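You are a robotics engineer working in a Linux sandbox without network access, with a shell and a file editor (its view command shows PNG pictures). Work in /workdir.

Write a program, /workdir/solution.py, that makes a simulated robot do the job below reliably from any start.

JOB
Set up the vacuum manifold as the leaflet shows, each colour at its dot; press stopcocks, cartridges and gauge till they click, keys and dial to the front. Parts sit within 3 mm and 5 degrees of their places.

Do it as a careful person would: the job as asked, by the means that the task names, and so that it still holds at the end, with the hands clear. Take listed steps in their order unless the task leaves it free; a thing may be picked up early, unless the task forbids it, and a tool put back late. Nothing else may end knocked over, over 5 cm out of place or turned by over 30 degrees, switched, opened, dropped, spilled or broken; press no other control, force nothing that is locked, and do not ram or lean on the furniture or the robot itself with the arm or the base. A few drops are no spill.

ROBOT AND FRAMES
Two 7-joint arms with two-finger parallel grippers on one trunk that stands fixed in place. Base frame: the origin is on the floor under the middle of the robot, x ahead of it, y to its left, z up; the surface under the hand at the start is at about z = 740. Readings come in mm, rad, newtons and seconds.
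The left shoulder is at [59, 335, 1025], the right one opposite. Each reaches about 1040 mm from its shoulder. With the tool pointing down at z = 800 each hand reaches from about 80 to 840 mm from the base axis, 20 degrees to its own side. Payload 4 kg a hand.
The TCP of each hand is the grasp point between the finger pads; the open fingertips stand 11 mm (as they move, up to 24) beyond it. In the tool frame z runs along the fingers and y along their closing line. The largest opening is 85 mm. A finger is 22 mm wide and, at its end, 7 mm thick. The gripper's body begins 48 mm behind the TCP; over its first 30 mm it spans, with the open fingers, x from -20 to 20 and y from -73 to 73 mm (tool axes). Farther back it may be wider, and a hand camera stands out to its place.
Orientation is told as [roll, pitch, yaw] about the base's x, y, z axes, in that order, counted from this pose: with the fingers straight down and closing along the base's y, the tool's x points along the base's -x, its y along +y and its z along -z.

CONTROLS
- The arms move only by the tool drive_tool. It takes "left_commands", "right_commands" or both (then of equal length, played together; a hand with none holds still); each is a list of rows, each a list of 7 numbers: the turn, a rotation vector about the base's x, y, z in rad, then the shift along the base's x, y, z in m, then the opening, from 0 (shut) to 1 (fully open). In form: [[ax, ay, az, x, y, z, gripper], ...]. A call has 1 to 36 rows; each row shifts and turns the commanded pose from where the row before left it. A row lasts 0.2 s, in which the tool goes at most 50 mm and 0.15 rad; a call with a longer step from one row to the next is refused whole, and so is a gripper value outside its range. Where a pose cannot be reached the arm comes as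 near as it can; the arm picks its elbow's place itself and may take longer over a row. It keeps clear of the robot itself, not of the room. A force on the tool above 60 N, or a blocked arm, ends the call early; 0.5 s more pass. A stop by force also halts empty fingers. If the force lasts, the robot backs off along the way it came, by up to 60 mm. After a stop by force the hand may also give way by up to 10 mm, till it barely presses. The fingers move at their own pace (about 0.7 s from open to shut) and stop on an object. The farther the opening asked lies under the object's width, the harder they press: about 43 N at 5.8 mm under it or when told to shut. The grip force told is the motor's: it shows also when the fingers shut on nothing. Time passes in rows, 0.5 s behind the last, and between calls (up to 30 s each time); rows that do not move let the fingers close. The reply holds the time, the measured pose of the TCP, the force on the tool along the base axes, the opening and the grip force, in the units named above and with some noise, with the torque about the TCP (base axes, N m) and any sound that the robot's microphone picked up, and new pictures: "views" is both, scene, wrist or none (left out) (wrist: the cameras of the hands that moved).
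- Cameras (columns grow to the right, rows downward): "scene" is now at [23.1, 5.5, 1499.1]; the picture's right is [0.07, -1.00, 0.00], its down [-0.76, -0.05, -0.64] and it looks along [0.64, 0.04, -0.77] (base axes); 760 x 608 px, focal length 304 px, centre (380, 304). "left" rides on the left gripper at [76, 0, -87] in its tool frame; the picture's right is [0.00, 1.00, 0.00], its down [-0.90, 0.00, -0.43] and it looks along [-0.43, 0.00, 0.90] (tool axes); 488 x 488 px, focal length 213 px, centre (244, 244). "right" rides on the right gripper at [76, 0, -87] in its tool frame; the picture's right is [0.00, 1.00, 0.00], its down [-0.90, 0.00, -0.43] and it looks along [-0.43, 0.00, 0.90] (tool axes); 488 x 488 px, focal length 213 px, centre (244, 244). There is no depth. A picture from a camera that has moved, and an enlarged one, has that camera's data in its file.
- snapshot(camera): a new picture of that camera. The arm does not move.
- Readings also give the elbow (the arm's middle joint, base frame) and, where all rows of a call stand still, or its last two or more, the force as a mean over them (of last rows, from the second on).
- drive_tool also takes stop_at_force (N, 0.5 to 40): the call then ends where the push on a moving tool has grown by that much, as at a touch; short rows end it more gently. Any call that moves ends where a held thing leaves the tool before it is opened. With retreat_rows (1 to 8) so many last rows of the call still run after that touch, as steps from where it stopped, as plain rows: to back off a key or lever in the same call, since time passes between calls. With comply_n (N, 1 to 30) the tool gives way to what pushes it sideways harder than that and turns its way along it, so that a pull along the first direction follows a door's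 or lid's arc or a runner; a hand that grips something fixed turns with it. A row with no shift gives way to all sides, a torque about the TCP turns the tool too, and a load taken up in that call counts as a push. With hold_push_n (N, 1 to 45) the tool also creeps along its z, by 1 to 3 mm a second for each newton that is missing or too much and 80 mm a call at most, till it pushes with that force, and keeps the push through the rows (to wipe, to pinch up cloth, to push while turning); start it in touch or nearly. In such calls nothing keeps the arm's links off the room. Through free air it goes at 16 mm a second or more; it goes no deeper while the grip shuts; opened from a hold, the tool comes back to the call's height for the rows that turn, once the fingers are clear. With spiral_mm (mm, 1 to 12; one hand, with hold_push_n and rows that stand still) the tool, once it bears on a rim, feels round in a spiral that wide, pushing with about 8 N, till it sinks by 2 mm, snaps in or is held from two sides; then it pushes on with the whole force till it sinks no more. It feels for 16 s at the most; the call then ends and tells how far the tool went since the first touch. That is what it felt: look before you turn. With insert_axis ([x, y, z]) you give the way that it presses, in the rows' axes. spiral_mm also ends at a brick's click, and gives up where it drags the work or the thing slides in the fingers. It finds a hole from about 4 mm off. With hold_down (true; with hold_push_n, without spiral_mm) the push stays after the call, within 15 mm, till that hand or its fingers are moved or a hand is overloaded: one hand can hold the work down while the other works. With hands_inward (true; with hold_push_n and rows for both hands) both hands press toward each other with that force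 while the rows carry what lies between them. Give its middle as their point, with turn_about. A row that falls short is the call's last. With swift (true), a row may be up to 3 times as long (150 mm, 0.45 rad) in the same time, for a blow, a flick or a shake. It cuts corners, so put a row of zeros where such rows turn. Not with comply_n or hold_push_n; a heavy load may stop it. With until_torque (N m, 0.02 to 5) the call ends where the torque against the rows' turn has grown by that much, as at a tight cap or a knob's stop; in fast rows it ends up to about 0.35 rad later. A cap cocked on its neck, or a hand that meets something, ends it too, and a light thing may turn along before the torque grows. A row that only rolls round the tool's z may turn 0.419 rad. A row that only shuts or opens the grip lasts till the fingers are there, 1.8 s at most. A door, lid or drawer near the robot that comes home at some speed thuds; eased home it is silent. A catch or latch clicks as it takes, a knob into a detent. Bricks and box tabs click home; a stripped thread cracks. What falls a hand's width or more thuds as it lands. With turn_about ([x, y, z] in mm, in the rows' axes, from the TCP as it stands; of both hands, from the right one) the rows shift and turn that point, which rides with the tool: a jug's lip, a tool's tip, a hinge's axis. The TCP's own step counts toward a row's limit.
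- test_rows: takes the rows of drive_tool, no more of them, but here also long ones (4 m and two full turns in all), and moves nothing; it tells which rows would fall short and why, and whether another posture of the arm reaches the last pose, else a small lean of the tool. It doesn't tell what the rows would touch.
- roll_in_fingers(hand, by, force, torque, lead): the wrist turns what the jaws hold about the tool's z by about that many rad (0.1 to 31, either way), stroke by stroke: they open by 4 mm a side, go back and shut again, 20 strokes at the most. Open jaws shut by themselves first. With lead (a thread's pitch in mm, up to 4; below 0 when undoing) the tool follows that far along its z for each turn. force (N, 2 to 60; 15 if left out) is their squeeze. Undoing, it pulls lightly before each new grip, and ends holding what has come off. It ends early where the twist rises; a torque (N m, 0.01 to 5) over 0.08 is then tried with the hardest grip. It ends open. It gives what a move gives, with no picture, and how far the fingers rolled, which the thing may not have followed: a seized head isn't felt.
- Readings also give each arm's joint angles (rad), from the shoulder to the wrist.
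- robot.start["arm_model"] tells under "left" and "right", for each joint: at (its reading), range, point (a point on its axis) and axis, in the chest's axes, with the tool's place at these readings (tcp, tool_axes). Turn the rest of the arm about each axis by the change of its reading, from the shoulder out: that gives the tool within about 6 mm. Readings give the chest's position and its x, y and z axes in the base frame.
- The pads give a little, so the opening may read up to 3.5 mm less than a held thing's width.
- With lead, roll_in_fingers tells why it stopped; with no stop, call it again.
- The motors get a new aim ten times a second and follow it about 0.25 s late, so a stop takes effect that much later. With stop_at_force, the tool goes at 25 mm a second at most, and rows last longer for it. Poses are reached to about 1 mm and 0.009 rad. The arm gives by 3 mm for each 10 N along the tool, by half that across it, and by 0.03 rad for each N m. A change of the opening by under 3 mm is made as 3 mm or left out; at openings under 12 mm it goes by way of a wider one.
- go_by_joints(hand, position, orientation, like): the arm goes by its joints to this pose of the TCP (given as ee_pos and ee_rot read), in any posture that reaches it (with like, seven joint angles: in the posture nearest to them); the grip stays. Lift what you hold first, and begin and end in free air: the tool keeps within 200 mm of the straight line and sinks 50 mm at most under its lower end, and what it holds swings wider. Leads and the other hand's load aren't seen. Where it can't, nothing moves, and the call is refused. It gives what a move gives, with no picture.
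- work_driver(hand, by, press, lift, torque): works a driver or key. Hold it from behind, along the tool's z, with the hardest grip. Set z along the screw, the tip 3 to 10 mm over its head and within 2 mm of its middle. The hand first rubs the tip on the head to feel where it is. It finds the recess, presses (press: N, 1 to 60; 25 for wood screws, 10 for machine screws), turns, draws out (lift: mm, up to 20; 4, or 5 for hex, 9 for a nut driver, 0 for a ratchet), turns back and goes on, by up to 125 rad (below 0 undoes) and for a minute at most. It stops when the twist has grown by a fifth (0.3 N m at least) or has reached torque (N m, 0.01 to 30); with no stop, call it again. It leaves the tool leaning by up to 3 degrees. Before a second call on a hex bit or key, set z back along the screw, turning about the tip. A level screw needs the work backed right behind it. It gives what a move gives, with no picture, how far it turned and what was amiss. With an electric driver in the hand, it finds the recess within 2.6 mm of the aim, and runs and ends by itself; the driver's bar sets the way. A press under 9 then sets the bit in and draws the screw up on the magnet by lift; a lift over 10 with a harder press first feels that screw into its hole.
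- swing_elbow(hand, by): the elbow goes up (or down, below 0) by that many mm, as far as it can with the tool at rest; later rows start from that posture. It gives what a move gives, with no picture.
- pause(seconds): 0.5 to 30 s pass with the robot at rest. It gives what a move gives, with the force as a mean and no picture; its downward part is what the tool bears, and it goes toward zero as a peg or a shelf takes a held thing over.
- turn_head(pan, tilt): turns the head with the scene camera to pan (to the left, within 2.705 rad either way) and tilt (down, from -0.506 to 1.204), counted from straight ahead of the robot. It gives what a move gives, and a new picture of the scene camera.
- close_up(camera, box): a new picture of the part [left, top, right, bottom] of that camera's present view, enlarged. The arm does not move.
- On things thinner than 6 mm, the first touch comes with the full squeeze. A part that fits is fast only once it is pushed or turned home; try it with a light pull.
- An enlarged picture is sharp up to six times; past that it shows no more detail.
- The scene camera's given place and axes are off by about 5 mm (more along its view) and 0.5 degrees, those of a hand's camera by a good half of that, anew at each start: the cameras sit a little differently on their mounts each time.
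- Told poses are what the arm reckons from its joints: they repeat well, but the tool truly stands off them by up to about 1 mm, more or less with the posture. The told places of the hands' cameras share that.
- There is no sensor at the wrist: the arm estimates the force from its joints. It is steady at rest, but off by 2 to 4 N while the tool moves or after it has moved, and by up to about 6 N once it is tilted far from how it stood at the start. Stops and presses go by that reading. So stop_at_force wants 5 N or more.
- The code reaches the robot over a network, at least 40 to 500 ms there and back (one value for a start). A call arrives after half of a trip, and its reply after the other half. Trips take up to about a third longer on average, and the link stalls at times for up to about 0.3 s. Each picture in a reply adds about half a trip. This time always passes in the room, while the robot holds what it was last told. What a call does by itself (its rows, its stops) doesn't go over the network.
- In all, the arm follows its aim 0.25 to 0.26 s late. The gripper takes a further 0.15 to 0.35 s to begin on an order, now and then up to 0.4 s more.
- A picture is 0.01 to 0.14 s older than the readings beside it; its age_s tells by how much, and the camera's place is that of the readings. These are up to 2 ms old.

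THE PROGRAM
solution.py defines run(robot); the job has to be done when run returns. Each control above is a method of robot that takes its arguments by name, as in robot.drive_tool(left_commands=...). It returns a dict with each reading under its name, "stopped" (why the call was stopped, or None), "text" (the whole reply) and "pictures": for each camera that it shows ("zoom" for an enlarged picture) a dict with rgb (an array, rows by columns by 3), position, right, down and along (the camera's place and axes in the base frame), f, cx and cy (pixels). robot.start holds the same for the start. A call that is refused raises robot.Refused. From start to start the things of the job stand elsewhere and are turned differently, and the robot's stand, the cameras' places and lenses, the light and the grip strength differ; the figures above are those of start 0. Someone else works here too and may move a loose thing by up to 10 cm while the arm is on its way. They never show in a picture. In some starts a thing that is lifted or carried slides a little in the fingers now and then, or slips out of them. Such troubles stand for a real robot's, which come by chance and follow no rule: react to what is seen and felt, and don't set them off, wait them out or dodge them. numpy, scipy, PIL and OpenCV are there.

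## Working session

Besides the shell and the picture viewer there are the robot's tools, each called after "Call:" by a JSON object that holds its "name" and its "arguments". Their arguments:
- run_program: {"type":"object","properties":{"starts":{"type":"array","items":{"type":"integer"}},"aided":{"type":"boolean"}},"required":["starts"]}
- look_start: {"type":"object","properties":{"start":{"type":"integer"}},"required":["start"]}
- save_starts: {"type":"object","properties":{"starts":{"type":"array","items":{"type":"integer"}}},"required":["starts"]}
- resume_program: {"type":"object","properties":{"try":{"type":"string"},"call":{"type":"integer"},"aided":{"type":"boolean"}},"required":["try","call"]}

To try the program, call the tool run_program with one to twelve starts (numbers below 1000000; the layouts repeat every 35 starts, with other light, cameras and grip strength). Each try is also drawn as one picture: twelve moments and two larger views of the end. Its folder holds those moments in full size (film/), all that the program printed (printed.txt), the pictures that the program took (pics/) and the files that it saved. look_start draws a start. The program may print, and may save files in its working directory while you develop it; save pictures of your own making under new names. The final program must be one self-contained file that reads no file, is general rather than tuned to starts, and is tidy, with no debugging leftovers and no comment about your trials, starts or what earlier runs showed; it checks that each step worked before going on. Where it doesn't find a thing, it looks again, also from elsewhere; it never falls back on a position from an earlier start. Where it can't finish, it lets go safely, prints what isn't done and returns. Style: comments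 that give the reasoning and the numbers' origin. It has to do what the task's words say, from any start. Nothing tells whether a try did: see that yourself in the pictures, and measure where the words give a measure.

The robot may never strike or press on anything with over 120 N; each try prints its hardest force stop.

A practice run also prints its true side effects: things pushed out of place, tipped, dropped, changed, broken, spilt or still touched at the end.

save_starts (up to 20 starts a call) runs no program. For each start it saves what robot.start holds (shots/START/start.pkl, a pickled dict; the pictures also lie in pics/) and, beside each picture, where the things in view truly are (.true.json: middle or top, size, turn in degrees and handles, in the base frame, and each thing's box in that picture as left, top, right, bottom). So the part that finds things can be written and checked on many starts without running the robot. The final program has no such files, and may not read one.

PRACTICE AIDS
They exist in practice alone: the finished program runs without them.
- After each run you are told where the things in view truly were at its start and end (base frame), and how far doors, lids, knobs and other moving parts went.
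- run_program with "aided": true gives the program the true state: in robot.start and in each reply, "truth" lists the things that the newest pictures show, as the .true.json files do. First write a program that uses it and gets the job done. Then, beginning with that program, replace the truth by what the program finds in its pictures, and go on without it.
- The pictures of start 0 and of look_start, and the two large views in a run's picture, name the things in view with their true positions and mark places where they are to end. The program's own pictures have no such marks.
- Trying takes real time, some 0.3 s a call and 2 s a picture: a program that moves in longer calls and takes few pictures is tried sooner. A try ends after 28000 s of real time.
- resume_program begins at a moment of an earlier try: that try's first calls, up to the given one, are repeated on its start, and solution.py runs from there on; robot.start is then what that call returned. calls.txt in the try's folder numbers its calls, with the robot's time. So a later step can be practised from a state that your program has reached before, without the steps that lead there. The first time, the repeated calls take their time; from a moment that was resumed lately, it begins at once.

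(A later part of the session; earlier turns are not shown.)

```bash
cd /workdir; cat src/f_room.py
```

```text
# ---------------------------------------------------------------------- room

# A thing counts as found from this colour score and this share of its edges on. Right matches
# come to about twice as much; wrong ones fail at least one of the two.
SURE_SCORE, SURE_EDGES = 0.2, 0.45


def level(at, slide=6, turn=5):
    """The freedom of something that stands at a known height."""
    return freedom(at, [slide * X, slide * Y], [rad(turn) * Z])


def around(*things, margin=15):
    """Points that frame these things with some room to spare."""
    return np.vstack([thing.middle + (thing.size / 2 + margin) * np.vstack([np.eye(3), -np.eye(3)])
                      for thing in things])


class Room:
    """Knows where everything is, keeps that up to date, and moves the hands through it."""

    def __init__(self, link):
        self.link = link
        self.hands = [Hand(link, side) for side in ('left', 'right')]
        self.camera = Camera(shift=6, turn=0.5)
        self.base, self.plate = Thing('base', base_shape()), Thing('plate', plate_shape())
        self.chamber, self.gauge = Thing('chamber', chamber_shape()), Thing('gauge', gauge_shape())
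        self.leaflet = Thing('leaflet', leaflet_shape())
        self.racks = [Thing('rack', rack_shape(length)) for length in SLOTS]
        self.vials, self.stopcocks, self.cartridges = (
            [Thing(kind, shape(colour), colour) for colour in COLOURS] for kind, shape in (
                ('vial', vial_shape), ('stopcock', stopcock_shape), ('cartridge', cartridge_shape)))
        # In the order in which they are looked for: what is found can't be taken for the rest.
        self.things = [self.base, self.plate, self.leaflet, *self.racks, self.gauge,
                       *self.stopcocks, *self.cartridges, self.chamber, *self.vials]

    # ---- the model

    def solids(self, without=()):
        return union(t.placed for t in self.things if t.known and t not in without)

    def stack(self, thing):
        """The thing with all that stands in it."""
        return [thing] + [t for t in self.things if t.found and t.host and t.host.rests_on(thing)]

    def move(self, thing, to):
        change = to @ inv(thing.at)
        for member in self.stack(thing):
            member.at = change @ member.at

    def whole(self, thing):
        """A stand-in that has the shape of the thing's whole stack."""
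        shape = union(t.shape.moved(inv(thing.at) @ t.at) for t in self.stack(thing))
        return thing.copy(shape)

    def holder(self, thing):
        return next((hand for hand in self.hands if hand.load is thing), None)

    def heights(self, hand, without=()):
        other = self.hands[hand is self.hands[0]]
        return Heights(self.solids([hand.load, *without]) + other.shape.moved(other.rest),
                       self.leaflet)

    # ---- moving

    def clear_height(self, hand, heights, tools, *openings):
        """How far the hand with its load has to rise from these poses to pass over everything."""
        points = np.vstack(hand_skin(round(hand.width), *openings))
        if hand.load:
            points = np.vstack([points, carry(hand.hold, hand.load.shape.skin(6))])
        return heights.lift(carry(tools, points), 15) + 15

    def travel(self, hand, goal, opening=None):
        """Goes straight up, across at a clear height and straight down."""
        other = self.hands[hand is self.hands[0]]
        if goal is not hand.rest and not other.resting:
            self.travel(other, other.rest)
        way = between(hand.shoulder, hand.at, goal)
        opening = hand.opening if opening is None else opening
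        lift = self.clear_height(hand, self.heights(hand), way, opening or round(hand.width))
        cruise = np.max((way[:, 2, 3] + lift)[lift > 0], initial=0)
        if cruise > 1150:
            raise Trouble(f'there is no way for the {hand.side} hand')
        way[:, 2, 3] = np.maximum(way[:, 2, 3], cruise)
        # The arm rounds corners off, so it waits a row at each.
        step = 30 if hand.load else 45
        rows = hand.rows([hand.at, way[0], way[0]], step)
        hand.opening = opening
        stopped = hand.drive(rows + hand.rows([*way, way[-1], goal], step))
        if stopped or norm(origin(hand.at) - origin(goal)) > 10:
            raise Trouble(f'the {hand.side} hand did not get there ({stopped})')
        hand.raise_elbow()

    def park(self):
        for hand in self.hands:
            if not hand.resting:
                self.travel(hand, hand.rest)

    # ---- looking

    def view(self, hand, points=None):
        picture = hand.picture(points)
        return View(picture, hand.camera, hand.shape.moved(hand.at)).balance(self.solids())

    def overview(self):
        """The table as the head sees it, enlarged four times, put together from six tiles."""
        self.park()
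        tiles = [[self.link('close_up', camera='scene', box=[u, v, u + 190, v + 152])['pictures']['zoom']
                  for u in (95, 285, 475)] for v in (140, 292)]
        picture = dict(tiles[0][0], rgb=np.vstack([np.hstack([t['rgb'] for t in row]) for row in tiles]))
        blind = union(hand.shape.moved(hand.at) for hand in self.hands)
        return View(picture, self.camera, blind).balance(self.solids())

    def viewpoint(self, hand, thing, attitudes):
        """(cost, tool pose) for a good look at a thing: near, in the clear part of the picture,
        and from about 40 degrees off the vertical, since a vial's band shows only from the side."""
        middle, reach = thing.middle, 140 + 0.4 * thing.size
        spots = np.vstack([grid(middle + height * Z, 150, 50) for height in (60, 100, 140, 180)])
        tools = (pose(spots)[:, None] @ attitudes).reshape(-1, 4, 4)
        eyes = tools @ hand.eye
        sight = middle - origin(eyes)
        right, down, along = (dot(sight, eyes[:, :3, i]) for i in range(3))
        slant = np.arccos(-unit(sight)[:, 2])
        along = np.maximum(along, 1)
        cost = (strain(hand.shoulder, tools) + ((norm(sight) - reach) / 50) ** 2
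                + ((slant - rad(38)) / rad(8 if thing.kind == 'vial' else 14)) ** 2
                + (right / along / 0.4) ** 2 + ((down / along + 0.2) / 0.25) ** 2)
        if thing.kind == 'stopcock':        # the key's direction shows best from the front or back
            cost += 10 * (unit(sight) @ thing.at[:3, 0]) ** 2
        heights, skin = self.heights(hand), thing.placed.skin(thing.size / 8)
        others = self.solids([hand.load, *self.stack(thing)])
        load = hand.load.shape.moved(hand.hold) if hand.load else union([])
        best = np.inf, None
        for i in np.argsort(cost)[:80]:
            if cost[i] >= best[0]:
                break
            if self.clear_height(hand, heights, tools[i], hand.FULL_WIDTH) <= 0:
                rays = skin - origin(eyes[i])
                screens = others + load.moved(tools[i])
                hidden = screens.cast(origin(eyes[i]), unit(rays))[0] < norm(rays) - 3
                best = min(best, (cost[i] + 8 * hidden.mean(), tools[i]), key=lambda b: b[0])
        return best

    def look_at(self, thing, hand=None, twists=(-60, 0, 60)):
        """Takes a hand to where it sees the thing well; gives that hand."""
        options = []
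        for hand in [hand] if hand else self.hands:
            outward = spin(np.arctan2(*(thing.middle - hand.shoulder)[1::-1]))
            attitudes = np.array([outward @ spin(rad(lean), Y) @ spin(rad(180 + twist)) @ DOWN
                                  for lean in (15, 0, -15, -30, -45) for twist in twists])
            options.append((*self.viewpoint(hand, thing, attitudes), hand))
        _, tool, hand = min(options, key=lambda option: option[0] + 2 * option[2].resting)
        if tool is None:
            raise Trouble(f'there is no view of the {thing.name}')
        self.travel(hand, tool)
        return hand

    def trial(self, view, thing, motions, reach):
        """(share of edges found, pose) of a fit that starts up to `reach` mm off."""
        # A rack's shadow looks much like the rack, so what stands in it is measured with it.
        copy = self.whole(thing) if thing.kind == 'rack' else thing.copy()
        span = int(np.clip(reach * view.scale(thing.middle), 4, 30))
        shares = fit([view], {copy: motions}, self.solids(self.stack(thing) if thing.kind == 'rack' else [thing]), (span, span, max(span // 2, 4), 4, 3))
        return shares[copy], copy.at

    def measure(self, view, thing, motions, reach=3, least=SURE_EDGES):
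        """Moves the thing to where it fits the view; tells whether it does."""
        share, at = self.trial(view, thing, motions, reach)
        if share > least:
            self.move(thing, at)
        return share > least

    def spot(self, view, thing, stances, places, step, least=(SURE_SCORE, SURE_EDGES)):
        """Searches by colours, then fits the edges; tells whether the thing was found."""
        before, labels = thing.at, view.unexplained(self.solids(self.stack(thing)))
        score, at = search(view, labels, self.whole(thing), stances, places, step)
        if score < least[0]:
            return False
        self.move(thing, at)
        found, thing.found = thing.found, True
        if self.measure(view, thing, level(at), 2 + thing.size / 30, least[1]):
            return True
        self.move(thing, before)
        thing.found = found
        return False

    def track(self, view, thing, radius):
        """Looks for a thing within this distance of where it was: by its edges alone, which
        also works where it shows only in part, and unless that fits well, by its colours too."""
        share, at = self.trial(view, thing, level(thing.at), min(radius, 3 + thing.size / 60))
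        if share < 0.8 and self.spot(view, thing, [attitude(thing.at)], grid(origin(thing.at), radius, 2),
                                     2, least=(0.1, max(share, SURE_EDGES))):
            return True
        if share > SURE_EDGES:
            self.move(thing, at)
        return share > SURE_EDGES

    def find_key(self, view, stopcock, within):
        """Turns a stopcock, by up to this angle, to where its key shows. The body fits whichever
        way the small key points, so the key is fitted alone, from starts 8 degrees apart."""
        others = view.within(self.solids([stopcock]) + stopcock.placed[:-2], 0, view.size)
        span = int(np.clip(1.3 * view.scale(stopcock.middle), 3, 30))
        best = SURE_EDGES, 0
        for start in np.arange(-within, within + 0.01, rad(8)):
            key = Thing('key', stopcock.shape[-2:], at=stopcock.at @ spin(start))
            share = fit([view], {key: freedom(key.at, 0.4 * np.eye(3), [rad(4) * key.at[:3, 2]])},
                        others, (span, 3))[key]
            turn = heading(inv(stopcock.at) @ key.at)
            best = max(best, (share - 0.15 * min(abs(turn) / rad(6), 1), turn))    # ties stay put
        stopcock.at = stopcock.at @ spin(best[1])

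    def review(self, view):
        """Marks as lost whatever this view shows to be gone from its place."""
        for thing in self.things:
            if thing.found and not thing.host and not self.holder(thing) and view.shows(thing):
                labels = view.unexplained(self.solids(self.stack(thing)))
                score, _ = matches(view, labels, self.whole(thing), [attitude(thing.at)],
                                   grid(origin(thing.at), 6, 1.5))[0]
                thing.found = score > -0.2

    def find(self, view, thing, least=(SURE_SCORE, SURE_EDGES)):
        """Looks all over the table for a thing that stands on it."""
        step = 3 if thing.small else 6
        places = grid(np.append(WORK_AREA.mean(0), TABLE_Z), 700, step)
        stances = spin(np.zeros(1) if thing.kind in ROUND else circle(60))
        if thing is self.leaflet:
            places, stances = places + 200 * X, spin(rad(np.arange(-120, -59, 3)))
        places = places[(in_work_area(places) | (thing is self.leaflet))
                        & view.inside(view.pixel(places))]
        if thing is not self.leaflet and self.leaflet.found:
            free = Heights(self.solids(), self.leaflet).lift(places[:, None], 2) < 1
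            places = places[free]
        return len(places) > 0 and self.spot(view, thing, stances, places, step, least)

    def resting_places(self, centre, radius, step, without=()):
        """Spots on the table and on what stands on it, short of the leaflet."""
        heights, places = Heights(self.solids(without), self.leaflet), grid(centre, radius, step)
        places[:, 2] = heights.ground(places)
        return places[(heights.lift(places[:, None], 2) < 1) & (places[:, 2] < TABLE_Z + 110)
                      & in_work_area(places)]

    def find_fallen(self, view, thing):
        """Looks for a part that may lie or stand any way round, and on anything."""
        places = self.resting_places(thing.middle, 500, 5)
        places = places[view.inside(view.pixel(places))]
        if not len(places):
            return
        thing.host = None
        stances = np.vstack([thing.stances(tilt_, 5) for tilt_ in rad([0, 90, 180] if thing.small else [0])])
        score, at = search(view, view.unexplained(self.solids()), thing, stances, places, 5)
        if score < SURE_SCORE:
            return
        # It is measured from close by; right fits have 0.7 of their edges, wrong ones up to 0.6.
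        mark = Thing('mark', rod(thing.size / 2, both(7), 'any'), at=pose(carry(at, thing.height / 2 * Z)))
        best = SURE_EDGES
        for twists in ((-60, 0, 60), (-100, 100)):
            if best < 0.7:
                close = self.view(self.look_at(mark, twists=twists), around(mark, margin=30))
                for share, at in self.guesses(close, thing, origin(mark.at)):
                    if share > best:
                        best, thing.at, thing.found = share, at, True

    def guesses(self, view, thing, spot):
        """Yields (share of edges found, pose) for a part near this spot, one for each tilt."""
        others, places = self.solids([thing]), self.resting_places(spot, 30, 3, [thing])
        labels, heights = view.unexplained(others), Heights(others, self.leaflet)
        part = Thing(thing.kind, thing.shape, thing.colour)
        for tilt_ in rad([0, 60, 90, 120, 180] if thing.small else [0]):
            score, part.at = search(view, labels, part, part.stances(tilt_, 3), places, 3)
            if score < SURE_SCORE:
                continue
            for spans in ((24, 18, 14), (14, 10, 6), (6, 4, 3)):
                if part.kind == 'stopcock' and spans[0] < 10:
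                    self.find_key(view, part, np.pi)
                loose = freedom(part.at, 4 * np.eye(3), rad(10) * np.eye(3), about=part.middle)
                share = fit([view], {part: loose}, others, spans)[part]
            upright = tilt(part.at) < rad(8)
            if upright:
                part.at = pose(carry(part.at, 10 * Z) - 10 * Z) @ spin(heading(part.at))
            # One view tells the distance to 3 mm or so. The part is moved along the line of sight
            # till it touches what is under it; what is beside it doesn't count.
            skin, sight = part.placed.skin(2), part.middle - origin(view.at)
            under = heights.ground(skin + 4.5 * np.array([X, -X, Y, -Y])[:, None]).min(0)
            gap = (skin[:, 2] - under).min() + ENTRY[part.kind] * (upright and part.kind in PUSH_FITS)
            yield share, pose(-gap * (abs(gap) < 8) * sight / sight[2]) @ part.at

    def find_rack(self, view, rack, parts):
        """Finds a rack as it is stocked, and which part is in which slot. It takes three of
        them to make sure of a rack."""
        def slot(x, part):
            return pose((x, 0, RACK_TOP - ENTRY[part.kind]))

        holes = SLOTS[round(rack.size)]
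        if not rack.found:
            # The long rack is told from the short one, and end from end, by its gauge.
            bare = rack.copy(rack.shape + union(t.shape.moved(slot(holes[-1], t))
                                                for t in parts if t is self.gauge))
            if not self.find(view, bare, least=(SURE_SCORE, 0)):
                return
            rack.at = bare.at
        labels = view.unexplained(self.solids([rack, *parts]))
        for part in parts:
            part.host = rack
        best = [[matches(view, labels, part, [attitude(rack.at)],
                         grid(origin(rack.at @ slot(x, part)), 15, 1.5), 1)[0] for x in holes]
                for part in parts]
        scores = np.array([[score for score, _ in row] for row in best])
        pairs = [(i, k) for i, k in zip(*linear_sum_assignment(-scores)) if scores[i, k] > SURE_SCORE]
        if len(pairs) < 3:
            return
        offsets = [origin(best[i][k][1]) - origin(rack.at @ slot(holes[k], parts[i])) for i, k in pairs]
        rack.found = True
        self.move(rack, pose(np.median(offsets, 0)) @ rack.at)
        for i, k in pairs:
            parts[i].home = Seat(rack, slot(holes[k], parts[i]), turns=24)
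            parts[i].at, parts[i].found = parts[i].home.at, True
        self.measure(view, rack, level(rack.at), reach=5)

    def take_stock(self, view):
        """Looks in this view for all that is not known."""
        stock = dict(zip(self.racks, ([self.gauge, *self.stopcocks], self.cartridges)))
        for thing in self.things:
            if any(part.home is None for part in stock.get(thing, ())):
                self.find_rack(view, thing, stock[thing])
            elif not thing.found:
                if thing.kind not in PUSH_FITS and not (thing.seen and thing.small):
                    self.find(view, thing)
                if thing.seen and not thing.found and thing.kind in ENTRY:
                    self.find_fallen(view, thing)

    def missing(self, wanted=None):
        return [thing for thing in wanted or self.things if not thing.found]

    def survey(self, wanted=None):
        """Looks for all that is not known: with the head, then from the hands till the wanted
        things are found. Gives the head's view."""
        overview = self.overview()
        self.review(overview)
        self.take_stock(overview)
        last = [thing.middle[:2] for thing in self.missing(wanted) if thing.seen]
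        for x, y in (*last, (480, 420), (740, 420), (740, 150), (480, 150), (480, -180), (740, -180)):
            if not self.missing(wanted):
                break
            hand = self.look_at(Thing('table', rod(130, (0, 1), 'any'), at=pose((x, y, TABLE_Z))))
            self.take_stock(self.view(hand))
        if self.missing(wanted):
            raise Trouble('not found: ' + ', '.join(thing.name for thing in self.missing(wanted)))
        return overview

    def calibrate(self):
        """Works out how the three cameras sit. Seen with a hand turned three ways, the base
        seems to wander by that camera's offset; the fit stops that. Tells whether it worked."""
        views = [self.survey([self.base, self.leaflet])]
        for hand, twist in itertools.product(self.hands, (-75, 0, 75)):
            self.look_at(self.base, hand, [twist])
            views.append(self.view(hand, self.base.placed.corners().reshape(-1, 3)))
        self.park()
        base, rest, leads = self.base.copy(), self.solids([self.base]), []
        for view in views:
            _, base.at = search(view, view.unexplained(rest), base, [attitude(self.base.at)],
                                grid(origin(self.base.at), 30, 2), 2)
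            adrift = freedom(base.at, 4 * np.eye(3), rad(0.7) * np.eye(3))
            if fit([view], {base: adrift}, rest, (14, 10, 6, 4))[base] > SURE_EDGES:
                leads.append(edges(view, base, rest, 3))
        base.at, cameras = self.base.at, [self.camera] + [hand.camera for hand in self.hands]
        # What the head saw before it was calibrated is up to 20 mm off.
        for thing in self.things:
            thing.found, thing.at, thing.host, thing.home = False, np.eye(4), None, None
        # The base's edges lie close side by side, so each view keeps to those that it has matched
        # by itself till the cameras nearly agree.
        return len(leads) >= len(views) - 1 and fit(
            views, {base: level(base.at)}, rest, (60, 6, 4, 3), cameras, leads)[base] > SURE_EDGES
```

```bash
cd /workdir; cat src/g_job.py
```

```text
# ----------------------------------------------------------------------- job

ATTEMPTS = 14       # for each part


def goals_of(seats):
    """One seat's ways round, or the poses of many seats."""
    return seats[0].poses if len(seats) == 1 else np.array([seat.at for seat in seats])


class Job:
    def __init__(self, robot):
        self.link = Link(robot)
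        self.room = room = Room(self.link)
        # The leaflet's steps 2 to 7. Step 1 only shows the base, which stays where it stands.
        self.steps = [
            {t: Seat(room.base, pose((STATION[t.colour], 0, 21)), turns=24) for t in room.vials},
            {room.chamber: Seat(room.base, pose((0, 0, 14)), turns=2)},
            {room.plate: Seat(room.chamber, pose((0, 0, 65)))},
            {t: Seat(room.plate, pose((STATION[t.colour], 0, 19)), clicks=True) for t in room.stopcocks},
            {room.gauge: Seat(room.plate, pose((GAUGE_STATION, 0, 19.5)), clicks=True)},
            {t: Seat(host, pose((0, 0, 25)), turns=24, clicks=True)
             for t, host in zip(room.cartridges, room.stopcocks)}]
        self.clicked, self.done = set(), []

    def prepare(self):
        room = self.room
        for hand in room.hands:
            hand.unwind()
        for hand in room.hands:
            hand.drive(hand.rows(between(hand.shoulder, hand.at, hand.rest)))
            hand.raise_elbow()
        self.link('turn_head', pan=0.14, tilt=0.9)      # to the middle of the work area
        if not any(room.calibrate() for _ in range(3)):
            raise Trouble('the cameras do not agree on where the base is')
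        room.survey()

    # ---- choosing

    def choose(self, thing, seats, penalty=0, anew=False, start=None):
        """The best plan to take a part to one of these seats: from where it is, or as it is held;
        or else `anew` from a stopover, which is at `start` if that is known."""
        room, hand = self.room, None if anew else self.room.holder(thing)
        if hand:
            options = Options(inv(hand.hold)[None], [hand.style], np.zeros(1))
        else:
            start = start if anew else thing.at
            options = grasps(thing, np.eye(4) if start is None else start)
        if seats[0].clicks:
            options = for_pushing(options)
        return min((best_plan(hand, room.heights(hand, [thing]), start, goals_of(seats), options, penalty)
                    for hand in ([hand] if hand else room.hands)), key=lambda plan: plan.cost)

    def table_seats(self, thing, stances):
        """Free places on the table. Between the things that stand on it there is sure to be table."""
        room = self.room
        hull = cv2.convexHull(room.solids().corners()[..., :2].reshape(-1, 2).astype(np.float32))
        spots = [p for p in grid(origin(room.base.at), 400, 50)
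                 if cv2.pointPolygonTest(hull, tuple(p[:2]), True) > thing.size / 4]
        poses = (pose(spots)[:, None] @ stances).reshape(-1, 4, 4)
        free = room.heights(room.hands[0], [thing]).lift(carry(poses, thing.shape.skin(15)), 25) < 1
        return [Seat(None, at) for at in poses[free]]

    def stands(self, thing):
        """Places to stand a part up and take it anew: its rack's free slots, or else the table."""
        if not thing.home:
            return self.table_seats(thing, spin(circle(1 if thing.kind in ROUND else 8)))
        slots = [t.home for t in self.room.things if t.kind == thing.kind
                 and (t is thing or t.host is not t.home.host)]
        return [Seat(slot.host, slot.local @ spin(a)) for slot in slots for a in circle(12)]

    def beds(self, thing):
        """Places to lay a fallen part down, the same side up."""
        flat = inv(level_frame(thing.kind, thing.at))
        flat = raised(flat, -thing.shape.moved(flat).corners()[..., 2].min())
        return self.table_seats(thing, spin(circle(12)) @ flat)

    def relay(self, thing, stops, seats, best):
        """(plan, stopover) on the way to one of these seats, if that beats `best`."""
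        if len(stops) < 2 or not seats:
            return best
        starts = goals_of(stops)[:, None]
        options = grasps(thing, stops[0].at)
        tools, _, costs = for_pushing(options) if seats[0].clicks else options
        onward = np.min([(costs + strain(hand.shoulder, starts @ tools)
                          + strain(hand.shoulder, goals_of(seats)[:, None] @ tools).min(0)).min(1)
                         for hand in self.room.hands], 0)
        for _ in range(8):
            plan = self.choose(thing, stops, onward + 3)
            if plan.cost >= best[0].cost:
                break
            # The second leg's cost was a guess that left crowding out.
            stop = stops[plan.goal]
            extra = self.choose(thing, seats, anew=True, start=stop.at).cost - onward[plan.goal]
            if plan.cost + extra < best[0].cost:
                best = plan._replace(cost=plan.cost + extra), stop
            if extra < 4:
                break
            onward[norm(origin(starts[:, 0]) - origin(stop.at)) < 1] += extra
        return best

    def plan(self, thing, seat, doubt=0):
        """A plan and the seat that it leads to: the part's own, or else a stopover.
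        `doubt` adds to the cost of going straight there."""
        direct = self.choose(thing, [seat])
        best = direct._replace(cost=direct.cost + doubt), seat
        if best[0].cost > 9:
            best = self.relay(thing, self.stands(thing), [seat], best)
        if np.isinf(best[0].cost) and thing.fallen:
            best = self.relay(thing, self.beds(thing), self.stands(thing), best)
        return best

    def sequence(self, step):
        """The order in which the parts of a step get least in each other's way."""
        def effort(thing):
            cost = self.choose(thing, [step[thing]]).cost
            return cost if cost < 9 else min(cost, 7 + self.choose(thing, [step[thing]], anew=True).cost, 50)

        @lru_cache
        def best(todo):
            options = []
            for thing in todo:
                cost, before, thing.at = effort(thing), thing.at, step[thing].at
                later, order = best(tuple(t for t in todo if t is not thing))
                thing.at = before
                options.append((cost + later, [thing] + order))
            return min(options, key=lambda option: option[0], default=(0, []))

        return best(tuple(step))[1]

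    # ---- taking

    def pick(self, thing, seat):
        """Takes the part up, in a way that suits this seat."""
        room = self.room
        plan, _ = self.plan(thing, seat)
        if np.isfinite(plan.cost):
            self.glance(plan.hand, thing, thing.at @ plan.grasp, plan.grip.widths[1])
            plan, _ = self.plan(thing, seat)
        if np.isinf(plan.cost):
            if thing.fallen:
                self.shove(thing)
            raise Trouble(f'there is no way to take the {thing.name} as it is')
        hand, heights, (shut, open_) = plan.hand, room.heights(plan.hand), plan.grip.widths
        tool = thing.at @ plan.grasp
        above = heights.lift(carry(tool, np.vstack(hand_skin(shut, open_))), 8) + 12
        room.travel(hand, raised(tool, above), open_)
        # A last look, from where the arm's own error is nearly that of the grasp.
        view = room.view(hand, around(thing))
        if view.shows(thing) and not room.track(view, thing, 6):
            raise Trouble(f'the {thing.name} is not where it was')
        tool = thing.at @ plan.grasp
        hand.settle(raised(tool, above))
        if hand.shift((origin(tool) - origin(hand.at)) * Z, 5, stop_at_force=10):
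            if hand.at[2, 3] > tool[2, 3] + 2:
                hand.shift(above * Z)
                thing.root.found = False
                raise Trouble(f'the fingers met something over the {thing.name}')
            tool[2, 3] = hand.at[2, 3] + 1      # it was what the part rests on
        hand.settle(tool, tries=2)
        hand.grip(0)
        if abs(hand.width - shut + 0.3) > 2.5:
            width = hand.width
            hand.grip(max(width + 5, open_))
            hand.shift(above * Z, 20)
            thing.found = False
            raise Trouble(f'the fingers shut to {width} mm, which is not the {thing.name}')
        # The fingers have centred the part and squared it; its height is still that of its seat.
        hold = inv(hand.at) @ thing.at
        rolls = hand.rolls and not thing.fallen
        squared = spin(rotvec(hand.at @ inv(thing.at @ plan.grasp))[2] * (not rolls), thing.at[2, :3])
        thing.at = hand.at @ pose(-origin(hold @ plan.grasp)[1] * Y) @ hold @ squared
        view = room.view(hand, around(thing))
        if view.shows(thing):
            room.measure(view, thing, level(thing.at, 1, 4 if rolls else 0.1))
        hand.take(thing, plan.grip)
        hand.shift((ENTRY[thing.kind] + 5) * Z, 6)

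    def shove(self, thing):
        """Pushes a fallen part 25 mm along with the shut fingers, to where it has more room."""
        room, skin, options = self.room, thing.placed.skin(3), []
        # That is low on a part that lies, and topples one that stands on its head.
        centre = thing.middle + (np.ptp(skin[:, 2]) / 4 - 7.5) * Z
        for hand in room.hands:
            heights = room.heights(hand, [thing])
            for bearing, turn in itertools.product(circle(24), ACROSS):
                way = spin(bearing)[:3, 0]
                back = ((centre - skin) @ way).max() + 15
                tools = (pose(centre + np.outer(np.linspace(-back, 10, 4), way)) @ spin(bearing + turn)
                         @ DOWN @ pose(-finger_reach(0) * Z))
                cost = (strain(hand.shoulder, tools).max() + max(heights.crowding(t, (0, 0)) for t in tools)
                        + sum(3 * (heights.lift(skin + 25 * way, m) > 2) for m in Heights.MARGINS))
                if in_work_area(centre + 60 * way):
                    options.append((cost, hand, tools[0], (back + 10) * way))
        cost, hand, tool, push = min(options, key=lambda option: option[0], default=(np.inf,) * 4)
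        if np.isfinite(cost):
            room.travel(hand, raised(tool, room.clear_height(hand, room.heights(hand), tool, 0)), 0)
            if not hand.shift((origin(tool) - origin(hand.at)) * Z, 5, stop_at_force=10):
                hand.shift(push, 5, stop_at_force=8)
            thing.found = False

    def glance(self, hand, thing, tool, opening=None):
        """Measures a thing, and checks on all else in view, with the hand already turned as it
        is in `tool`. If the thing is not there, it looks once more from elsewhere."""
        room = self.room
        _, tool = room.viewpoint(hand, thing, attitude(tool)[None])
        for tool in (tool, None):
            if tool is None:
                room.look_at(thing, hand)
            else:
                room.travel(hand, tool, opening)
            view = room.view(hand)
            room.review(view)
            if room.missing():
                break
            if room.track(view, thing, 12):
                if thing.kind == 'stopcock':
                    room.find_key(view, thing, np.pi)
                return
        else:
            thing.root.found = False
        raise Trouble('moved: ' + ', '.join(thing.name for thing in room.missing()))

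    # ---- putting

    def sight(self, hand, seat):
        """Measures the seat from over it, where the camera's error is that which it had in
        measuring the part. Gives the view, if it showed the seat."""
        room, thing = self.room, hand.load
        mark = Thing('seat', rod(30, (0, 1), 'any'), at=raised(seat.at, ENTRY[thing.kind]))
        view = room.view(hand, around(thing, mark))
        if not seat.frame or thing is room.plate or room.track(view, seat.frame, 5):
            return view
        self.glance(hand, seat.frame, hand.at)

    def approach(self, hand, seat, aside):
        """Brings the part over its seat, `aside` mm toward the seat's back."""
        room, thing = self.room, hand.load
        for _ in range(3):
            plan = self.choose(thing, [seat])
            if np.isinf(plan.cost):
                raise Trouble(f'the {thing.name} does not go to its place held like this')
            tool = pose(aside * seat.at[:3, 1]) @ seat.poses[plan.goal] @ plan.grasp
            if seat.frame and thing is room.plate:      # from above, it hides its seat
                self.glance(hand, seat.frame, tool)
            before = seat.at
            room.travel(hand, raised(tool, room.clear_height(hand, room.heights(hand), tool)))
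            if self.sight(hand, seat) and norm(origin(seat.at) - origin(before)) < 8:
                return
        raise Trouble(f'the place of the {thing.name} keeps moving')

    def on_rim(self, hand, seat, aside=0):
        """The tool's pose when the part just touches its seat's mouth."""
        thing = hand.load
        offset = ENTRY[thing.kind] * Z * bool(seat.host) + aside * seat.at[:3, 1]
        return pose(offset) @ seat.nearest(thing.at) @ inv(hand.hold)

    def feel(self, hand, seat, aside):
        """Sets the part on the rim beside its seat's mouth. That tells how far it has slid down
        in the fingers, which the camera sees poorly. Tells whether the rim was there."""
        tool = self.on_rim(hand, seat, aside)
        hand.settle(raised(tool, hand.at[2, 3] - tool[2, 3]), tries=2)
        hand.sink(tool[2, 3])
        slide = hand.at[2, 3] - tool[2, 3]
        met = -3 < slide < 15
        if met:
            # Nothing slides up by itself; a lower touch is the mouth's taper.
            hand.hold = inv(hand.at) @ raised(hand.at @ hand.hold, -max(slide, -1))
        return met

    def follow(self, hand, view):
        """Measures the part in the hand, whose height has been felt. It may also have slid
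        sideways along the pads, swung about their closing line or rolled; each is believed only
        where it fits clearly better. Tells whether the part sits about as was thought."""
        thing, closing = hand.load, hand.at[:3, 1]
        if not view.shows(thing):
            return True
        trials = [self.room.trial(view, thing, freedom(
            thing.at, [slide * np.cross(closing, Z), 0.3 * closing],
            [rad(swing) * closing, rad(2 * hand.rolls) * Z]), reach)
            for slide, swing, reach in ((0.5, 0.3, 1.5), (4, 0.3, 6), (4, 5, 7))]
        before, best = thing.at, max(share for share, _ in trials)
        if best > 0.55:
            thing.at = next(at for share, at in trials if share > best - 0.1)
        if thing.kind == 'stopcock':
            # Once it has clicked it can't be turned. The pads let the key roll by 25 degrees.
            self.room.find_key(view, thing, rad(32))
        change, hand.hold = inv(before) @ thing.at, inv(hand.at) @ thing.at
        return norm(origin(change)) < 3 and tilt(change) < rad(2) and abs(heading(change)) < rad(4)

    def line_up(self, hand, seat):
        """Brings the part to just over its seat's mouth, with its place in the hand made sure."""
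        # 5.5 mm aside, a tip is 4 mm from both the mouth and the outside of the narrowest rim.
        for aside in (5.5, -5.5, 5.5):
            self.approach(hand, seat, aside)
            clicks, met = self.link.clicks, self.feel(hand, seat, aside)
            if self.link.clicks > clicks:
                return      # it was off by as much, and has gone in
            hand.shift(max(self.on_rim(hand, seat)[2, 3] - hand.at[2, 3] + 4, 4) * Z, 4)
            view = self.sight(hand, seat)
            if view and self.follow(hand, view) and met:
                return
        raise Trouble(f'the {hand.load.name} does not meet the rim of its place')

    def enter(self, hand, seat):
        """Lowers the part into its seat, and feels round where it catches on the rim."""
        thing, firm, clicks = hand.load, hand.style.firm, self.link.clicks
        tool, entry = self.on_rim(hand, seat), ENTRY[thing.kind]
        rim = tool[2, 3]
        # A tip sticks up to 2 mm deep in a socket's tapered mouth; too deep, it is outside.
        least, most = (2.6, entry - PUSH_FITS[thing.kind] + 2.2) if seat.clicks else (entry - 1.7, entry + 3)

        def inside():
            return self.link.clicks > clicks or least < rim - hand.at[2, 3] < most

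        # In a weak grip the part would swing if its tip were dragged over the rim, so it is set
        # down at one spot after another.
        for offset in grid(3 * Z, 3.3, 1.5):
            hand.settle(pose(offset) @ tool)
            free = hand.force
            hand.sink(rim - entry)
            if firm or hand.at[2, 3] < rim - 0.5:
                break
            hand.shift(3 * Z)
        if not inside():
            hand.wiggle(1.5 if firm else 2.5)
        if firm and not inside():
            hand.shift((0, 0, 0), hold_push_n=10, spiral_mm=4, insert_axis=[0, 0, -1])
            hand.unload(free)
            hand.sink(rim - entry)
        if not inside():
            hand.shift((entry + 5) * Z, 4)
            raise Trouble(f'the {thing.name} does not go in')
        if seat.clicks and self.link.clicks == clicks:
            # The pads slip at about 30 N, and a part in a weak grip tips over much sooner.
            hand.press(free, 26 if firm else 12, rim - entry - 3)

    def place(self, hand, seat):
        """Puts the part in, pressed as hard as the grip allows, and lets go."""
        thing, clicks = hand.load, self.link.clicks
        if not seat.host:
            self.approach(hand, seat, 0)
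            hand.sink(self.on_rim(hand, seat)[2, 3])
        else:
            self.line_up(hand, seat)
            if self.link.clicks == clicks:
                self.enter(hand, seat)
        if seat.clicks and self.link.clicks > clicks:
            self.clicked.add(thing)
        hand.load, thing.host, thing.at = None, seat.host, seat.nearest(thing.at)
        if thing.kind == 'chamber' and seat.host:
            thing.at = seat.at      # it is the same both ways round; the plate's seat is not
        hand.grip(hand.style.widths[1])
        hand.shift(max(self.room.clear_height(hand, self.room.heights(hand), hand.at), 10) * Z, 12)

    def push_home(self, thing, seat):
        """Presses on the part's top with the fingertips till it clicks."""
        room = self.room
        plan = min((best_plan(hand, room.heights(hand, [thing]), None, seat.at[None], pokes(thing))
                    for hand in room.hands), key=lambda plan: plan.cost + plan.hand.resting)
        if np.isinf(plan.cost):
            raise Trouble(f'there is no way to press on the {thing.name}')
        hand = plan.hand
        room.travel(hand, raised(seat.at @ plan.grasp, 20), plan.grip.widths[0])
        if not room.track(room.view(hand, around(thing, margin=40)), seat.frame, 5):
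            raise Trouble(f'the {seat.frame.name} is not where it was')
        tool = seat.at @ plan.grasp
        hand.settle(raised(tool, 12))
        free, clicks = hand.force, self.link.clicks
        hand.sink(tool[2, 3])
        if self.link.clicks == clicks:
            hand.press(free, 50, tool[2, 3] - 4)    # push fits take 45 N at the most
        hand.shift(20 * Z, 10)
        if self.link.clicks == clicks:
            raise Trouble(f'the {thing.name} does not click')
        self.clicked.add(thing)

    def check(self, thing, seat):
        """Measures how the part sits, if need be from a second side. Tells whether that is
        within the job's 3 mm and 5 degrees; a part that isn't there at all is marked as lost."""
        room, error = self.room, None
        for twists in ((-60, 0, 60), (-100, 100)):
            hand = room.look_at(thing, twists=twists)
            view = room.view(hand, around(thing))
            if not room.track(view, seat.frame, 5):
                self.glance(hand, seat.frame, hand.at)
                continue
            loose = freedom(thing.at, [0.5 * X, 0.5 * Y, 3 * Z], rad([2 * X, 2 * Y, 5 * Z]))
            share, at = room.trial(view, thing, loose, reach=4)
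            if share > SURE_EDGES:
                error = inv(seat.nearest(at)) @ at
                # The height shows poorly through glass; it has been felt, or told by the click.
                if (norm(origin(error) * (1, 1, 0.4)) < 3
                        and (tilt(error) if thing.kind in ROUND else norm(rotvec(error))) < rad(5)):
                    return True
        if error is None:
            thing.found, thing.host = False, None
            self.clicked.discard(thing)
        return False

    def install(self, thing, seat):
        room, misses = self.room, 0
        for _ in range(ATTEMPTS):
            try:
                if room.missing():
                    room.survey()
                if thing.host is not seat.host:
                    if not room.holder(thing):
                        misses = 0
                        self.pick(thing, seat)
                    # After two misses the part is set down and taken anew, to get a better hold.
                    plan, bound = self.plan(thing, seat, doubt=50 * (misses > 1))
                    misses += 1
                    self.place(plan.hand, bound)
                if thing.host is seat.host:
                    if seat.clicks and thing not in self.clicked:
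                        self.check(thing, seat)
                        if thing.found:
                            self.push_home(thing, seat)
                    if thing.found and self.check(thing, seat):
                        return
                    raise Trouble(f'the {thing.name} does not sit right')
            except Trouble as trouble:
                print(trouble)
        raise Trouble(f'gave up on the {thing.name}')

    def work(self):
        self.prepare()
        for step in self.steps:
            for thing in self.sequence(step):
                self.install(thing, step[thing])
                self.done.append(thing)


def run(robot):
    job = Job(robot)
    try:
        job.work()
    except Trouble as trouble:
        print(trouble)
    job.room.park()
```

```bash
cd /workdir; cat dev/debug.py; cat dev/build.sh; grep -v "fit key" runs/031_start0/log.txt | cut -c1-220 | head -90; cat runs/031_start0/printed.txt | head; tail -5 runs/031_start0/calls.txt | cut -c1-200
```

```text
# ---- development hooks
import pickle, time, os, traceback
np.set_printoptions(precision=2, suppress=True, linewidth=220)
_log = open('log.txt', 'w', buffering=1)
_n = [0]
def L(*a): print(*a, file=_log)
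_print = print
def print(*a, **k):
    _print(*a, **k)
    if 'file' not in k: _print('>>>', *a, file=_log)
_call = Link.__call__
_truth = []
def _true(t):
    if not _truth: return ''
    things = _truth[0].get('things', _truth[0]) if isinstance(_truth[0], dict) else _truth[0]
    for u in things:
        w = u['name'].split()
        if w[-1] == t.kind and (t.colour is None or w[0] == t.colour):
            e = t.middle - u['centre']
            return f"| err {e.round(1)} yaw {0 if t.kind in ROUND else np.degrees(wrapped(heading(t.at) - rad(u['yaw']))):.0f} tilt {np.degrees(tilt(t.at)):.0f}/{u['tilt']}"
    return ''
def _logged(self, control, **k):
    _n[0] += 1
    r = _call(self, control, **k)
    side = k.get('hand') or ('left' if 'left_commands' in k else 'right' if 'right_commands' in k else None)
    if side:
        rows = np.array(k.get(side + '_commands', [[0] * 7]))
        extra = [l for l in r['text'].split('\n') if l and not l.startswith(('left', 'right', 'chest', 'head', 'clock'))]
        L(_n[0], f"t{r['clock']:.0f}", side[0], control[:5], len(rows), (rows[:, 3:6].sum(0) * 1000).round(1), 'at', r[side + '_ee_pos'], 'F', r[side + '_contact_force'], 'w', r[side + '_grip_width'], r[side + '_grip_force'], *( ['q', r[side + '_joint angles']] if len(rows) > 12 else []), *extra)
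    else: L(_n[0], control, k)
    if 'truth' in r and r.get('pictures'): _truth[:] = [r['truth']]
    return r
Link.__call__ = _logged
_fit = fit
os.makedirs('ov', exist_ok=True)
_k = [0]
def fit(views, loose, others, spans, cameras=(), leads=()):
    before = {t: t.at for t in loose}
    q = _fit(views, loose, others, spans, cameras, leads)
    for t in loose:
        L('   fit', t.name, f'q{q[t]:.2f}', 'd', (origin(t.at) - origin(before[t])).round(1), np.degrees(rotvec(t.at @ inv(before[t]))).round(1), 'at', origin(t.at).round(1), np.degrees(heading(t.at)).round(1), _true(t))
    for c in cameras: L('   mount', origin(c.mount), np.degrees(rotvec(c.mount)))
    if len(views) == 1:
        v = views[0]
        if not hasattr(v, 'canvas'): v.canvas = np.clip(v.rgb[..., ::-1], 0, 255).astype(np.uint8).copy(); v.number = _n[0]
        for t in loose:
            P = carry(t.at, edges(v, t, others, 3).points)
            for p in v.pixel(P): cv2.circle(v.canvas, tuple(np.round(p).astype(int).tolist()), 1, (255, 0, 255) if q[t] > SURE_EDGES else (0, 0, 255), -1)
        cv2.imwrite(f'ov/{v.number:03d}.jpg', v.canvas)
    return q
_vinit, _balance, _rinit = View.__init__, View.balance, Room.__init__
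_room = []
def _ri(self, link): _rinit(self, link); _room.append(self)
def _vi(self, picture, camera, blind): _vinit(self, picture, camera, blind); self.picture = picture
def _bal(self, scene):
    _balance(self, scene)
    self.canvas = np.clip(self.rgb[..., ::-1], 0, 255).astype(np.uint8).copy(); self.number = _n[0]
    cv2.imwrite(f'ov/{self.number:03d}.jpg', self.canvas)
    room = _room[0]
    pickle.dump(dict(picture=dict(self.picture, rgb=cv2.imencode('.jpg', self.picture['rgb'], [cv2.IMWRITE_JPEG_QUALITY, 97, cv2.IMWRITE_JPEG_SAMPLING_FACTOR, cv2.IMWRITE_JPEG_SAMPLING_FACTOR_444])[1]), mount=self.camera.mount, gain=self.camera.gain, blind=self.blind.fields(),
                     things=[(t.at if t.found else None, room.things.index(t.host) if t.host else None) for t in room.things], tools=[h.at for h in room.hands]), open(f'ov/{self.number:03d}.pkl', 'wb'))
    return self
View.__init__, View.balance, Room.__init__ = _vi, _bal, _ri
_search = search
def search(view, labels, thing, stances, places, step):
    s, at = _search(view, labels, thing, stances, places, step)
    L('   search', thing.name, len(places), f'{s:.2f}', origin(at).round(1))
    return s, at
def _wrap(cls, name):
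    f = getattr(cls, name)
    def g(self, *a, **k):
        L(f'== {name}', *[x.name if isinstance(x, Thing) else x.side for x in a if isinstance(x, (Thing, Hand))], f'cpu{time.process_time():.0f}')
        r = f(self, *a, **k)
        if name == 'check': L('   check', r)
        if name == 'plan' and np.isfinite(r[0].cost): L('   plan', r[0].hand.side, f'cost {r[0].cost:.1f} width {r[0].grip.widths} spot {r[0].grip.spot} lean {np.degrees(tilt(r[0].grasp @ DOWN)):.0f}', 'direct' if r[1] is a[1] else f'relay {origin(r[1].at).round()} tilt {np.degrees(tilt(r[1].at)):.0f}')
        return r
    setattr(cls, name, g)
for _c, _names in ((Job, 'install pick plan shove approach feel enter push_home check'), (Hand, 'press wiggle'), (Room, 'survey calibrate find_fallen')):
    for _name in _names.split(): _wrap(_c, _name)
_on_rim = Job.on_rim
def _rim(self, hand, seat, aside=0):
    t = _on_rim(self, hand, seat, aside); L('   rim', origin(t).round(1)); return t
Job.on_rim = _rim
_run = run
def run(robot):
    try: _run(robot)
    except Exception: print(traceback.format_exc())
#!/bin/bash
# usage: build.sh [extra files appended]
cd /workdir; cat src/*.py "$@" > solution.py; python3 -m py_compile solution.py && wc -l solution.py; rm -rf __pycache__
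== install yellow stopcock cpu0
== survey cpu0
305 t530 r drive 18 [-191.2 -431.4   95.2] at [419.9, -329.1, 999.6] F [-1.3, 0.2, 0.7] w 23.7 0.1 q [0.656, 0.208, 0.796, 1.84, -0.161, 1.161, 0.19]
306 close_up {'camera': 'scene', 'box': [95, 140, 285, 292]}
307 close_up {'camera': 'scene', 'box': [285, 140, 475, 292]}
308 close_up {'camera': 'scene', 'box': [475, 140, 665, 292]}
309 close_up {'camera': 'scene', 'box': [95, 292, 285, 444]}
310 close_up {'camera': 'scene', 'box': [285, 292, 475, 444]}
311 close_up {'camera': 'scene', 'box': [475, 292, 665, 444]}
== find_fallen yellow stopcock cpu1
   search yellow stopcock 19279 0.36 [715.  153.4 756.7]
312 t539 l drive 24 [ 279.9 -371.2 -182.3] at [660.0, 188.1, 817.5] F [0.3, -0.5, -0.7] w 21.1 0.2 q [0.087, 0.805, -0.23, 1.489, 0.26, 0.609, 0.918]
313 close_up {'camera': 'left', 'box': [139, 92, 301, 254]}
   search yellow stopcock 349 0.11 [676.3 147.  747. ]
   search yellow stopcock 349 0.15 [681.1 162.  756.5]
   search yellow stopcock 349 0.13 [689.7 131.6 760.7]
   search yellow stopcock 349 0.13 [672.6 157.2 780.9]
   search yellow stopcock 349 0.12 [682.1 151.3 786. ]
314 t543 l drive 12 [50.1  0.2 -0.8] at [710.5, 188.0, 817.0] F [0.5, 1.7, 1.3] w 21.1 0.2
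315 t544 l swing 1 [0 0 0] at [710.4, 188.0, 817.1] F [0.2, 1.7, 1.0] w 21.1 0.1
316 close_up {'camera': 'left', 'box': [164, 101, 326, 263]}
   search yellow stopcock 349 -0.30 [687.8 136.  733. ]
   search yellow stopcock 349 -0.19 [669.1 121.1 756.5]
   search yellow stopcock 349 -0.23 [658.6 120.8 770.7]
   search yellow stopcock 349 -0.32 [668.8 145.6 780.9]
   search yellow stopcock 349 -0.41 [683.1 119.2 786. ]
317 t553 l drive 36 [-163.4 -268.3   23.4] at [546.8, -79.2, 839.6] F [-0.3, -0.5, 0.7] w 21.1 0.0 q [0.803, 0.796, 0.202, 1.398, -0.248, 0.712, -0.794]
318 snapshot {'camera': 'left'}
== find_fallen yellow stopcock cpu5
   search yellow stopcock 8775 0.24 [496.  -43.3 733. ]
319 t558 l drive 16 [-50.8  35.9 -30.6] at [496.4, -43.7, 808.5] F [1.8, -0.1, 0.3] w 21.1 0.0 q [0.702, 1.054, -0.012, 0.929, 0.012, 1.421, 0.0]
320 close_up {'camera': 'left', 'box': [169, 155, 331, 317]}
   search yellow stopcock 349 -0.06 [488.8 -11.1 733. ]
   search yellow stopcock 349 0.10 [501.9 -14.7 749.8]
   search yellow stopcock 349 0.10 [496.6 -20.9 756.7]
   search yellow stopcock 349 0.15 [488.4 -26.2 761.7]
   search yellow stopcock 349 0.01 [480.7  -5.  772. ]
321 t564 l drive 22 [-0.4  0.4  0.5] at [495.3, -43.4, 809.2] F [2.9, 0.6, 0.6] w 21.1 0.0 q [0.92, 0.874, 0.407, 1.351, -0.377, 0.988, -1.461]
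322 close_up {'camera': 'left', 'box': [169, 163, 331, 325]}
   search yellow stopcock 349 0.16 [503.2 -72.5 733. ]
   search yellow stopcock 349 0.16 [447.2 -51.3 742.5]
   search yellow stopcock 349 0.16 [480.  -54.3 746.7]
   search yellow stopcock 349 0.19 [460.6 -69.2 761.7]
   search yellow stopcock 349 0.18 [468.  -51.3 772. ]
323 t570 l drive 24 [ 34.7 463.4  71.3] at [529.9, 420.5, 880.1] F [2.9, 1.1, -0.5] w 21.1 0.2 q [-0.058, 0.75, 0.248, 1.347, -0.155, 1.328, 0.115]
324 snapshot {'camera': 'left'}
== find_fallen yellow stopcock cpu8
   search yellow stopcock 3375 0.19 [421.9  65.6 760.7]
325 t574 l drive 15 [110.1  -0.5   0.4] at [640.4, 419.8, 880.3] F [1.1, 1.5, 1.5] w 21.1 0.0 q [0.12, 0.667, 0.454, 1.564, -0.436, 0.738, -0.668]
326 snapshot {'camera': 'left'}
== find_fallen yellow stopcock cpu8
   search yellow stopcock 11690 0.20 [915.  223.8 756.7]
327 t578 l drive 12 [ 161.7 -186.6  -63.6] at [802.4, 233.0, 816.2] F [1.1, 0.6, 1.4] w 21.1 0.0
328 close_up {'camera': 'left', 'box': [247, 92, 409, 254]}
   search yellow stopcock 284 0.00 [911.9 198.4 840.5]
   search yellow stopcock 284 0.00 [916.4 191.9 857.3]
   search yellow stopcock 284 0.00 [930.1 206.2 854.2]
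   search yellow stopcock 284 0.00 [893.8 214.5 869.2]
   search yellow stopcock 284 0.00 [900.3 203.9 879.4]
329 t586 l drive 33 [49.7 50.2 40.5] at [852.0, 283.2, 857.3] F [0.3, 0.3, -0.9] w 21.1 0.2 q [-0.047, 1.011, -0.22, 0.99, 0.229, 0.642, 1.689]
330 close_up {'camera': 'left', 'box': [164, 96, 326, 258]}
   search yellow stopcock 284 0.01 [910.8 200.9 840.5]
   search yellow stopcock 284 0.00 [922.  205.3 850. ]
   search yellow stopcock 284 0.01 [908.3 223.6 854.2]
   search yellow stopcock 284 0.01 [907.2 216.1 869.2]
   search yellow stopcock 284 0.01 [898.8 201.9 879.4]
331 t594 l drive 33 [-212.   -83.2   23.2] at [640.0, 200.1, 880.2] F [1.3, 1.3, 0.8] w 21.1 0.0 q [0.506, 0.688, 0.49, 1.536, -0.485, 0.77, -0.62]
332 snapshot {'camera': 'left'}
== find_fallen yellow stopcock cpu11
   search yellow stopcock 16791 0.04 [901.  -83.1 756.7]
333 t600 l drive 17 [-110.    -0.1    0.3] at [530.0, 199.9, 880.3] F [0.1, -0.4, 0.3] w 21.1 0.0 q [0.407, 0.763, 0.222, 1.314, -0.108, 1.335, 0.232]
334 snapshot {'camera': 'left'}
== find_fallen yellow stopcock cpu12
   search yellow stopcock 4457 0.36 [622.  144.4 770.7]
335 t603 l drive 7 [ 87.1  29.4 -49.6] at [616.4, 229.9, 830.8] F [-0.4, -0.4, 0.6] w 21.1 0.0
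336 close_up {'camera': 'left', 'box': [301, 118, 463, 280]}
   search yellow stopcock 347 0.07 [619.3 135.5 747.3]
   search yellow stopcock 347 0.08 [620.1 164.  763.8]
   search yellow stopcock 347 0.07 [599.8 162.7 760.7]
   search yellow stopcock 347 0.09 [638.4 159.6 775.7]
   search yellow stopcock 347 0.06 [613.3 127.5 786.4]
337 t612 l drive 36 [  8.3 -40.1  10.3] at [623.9, 189.1, 841.5] F [0.2, 0.7, 0.9] w 21.1 0.1 q [0.548, 0.661, 0.497, 1.976, -1.703, 0.36, -1.639]
338 t615 l drive 14 [ -7.6 -10.5 -10.4] at [617.3, 178.9, 831.0] F [-0.4, -0.4, 2.5] w 21.1 0.1 q [0.534, 0.721, 0.447, 2.166, -2.559, 0.602, -1.986]
339 close_up {'camera': 'left', 'box': [208, 99, 370, 261]}
   search yellow stopcock 347 0.16 [599.1 120.3 829. ]
   search yellow stopcock 347 0.04 [611.5 108.3 838.7]
   search yellow stopcock 347 0.00 [607.1 111.3 852.7]
   search yellow stopcock 347 0.00 [606.1 109.1 857.7]
   search yellow stopcock 347 0.00 [627.8 109.  868. ]
340 t624 l drive 36 [-172.6 -248.4   84.4] at [444.1, -69.5, 915.4] F [0.7, 1.4, 0.1] w 21.1 0.0 q [0.871, 0.515, 0.11, 1.663, -0.112, 0.681, -1.1]
not found: yellow stopcock
382 686.9 s drive_tool
383 688.1 s drive_tool
384 689.3 s drive_tool
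385 691.0 s drive_tool
386 691.1 s close_up
```

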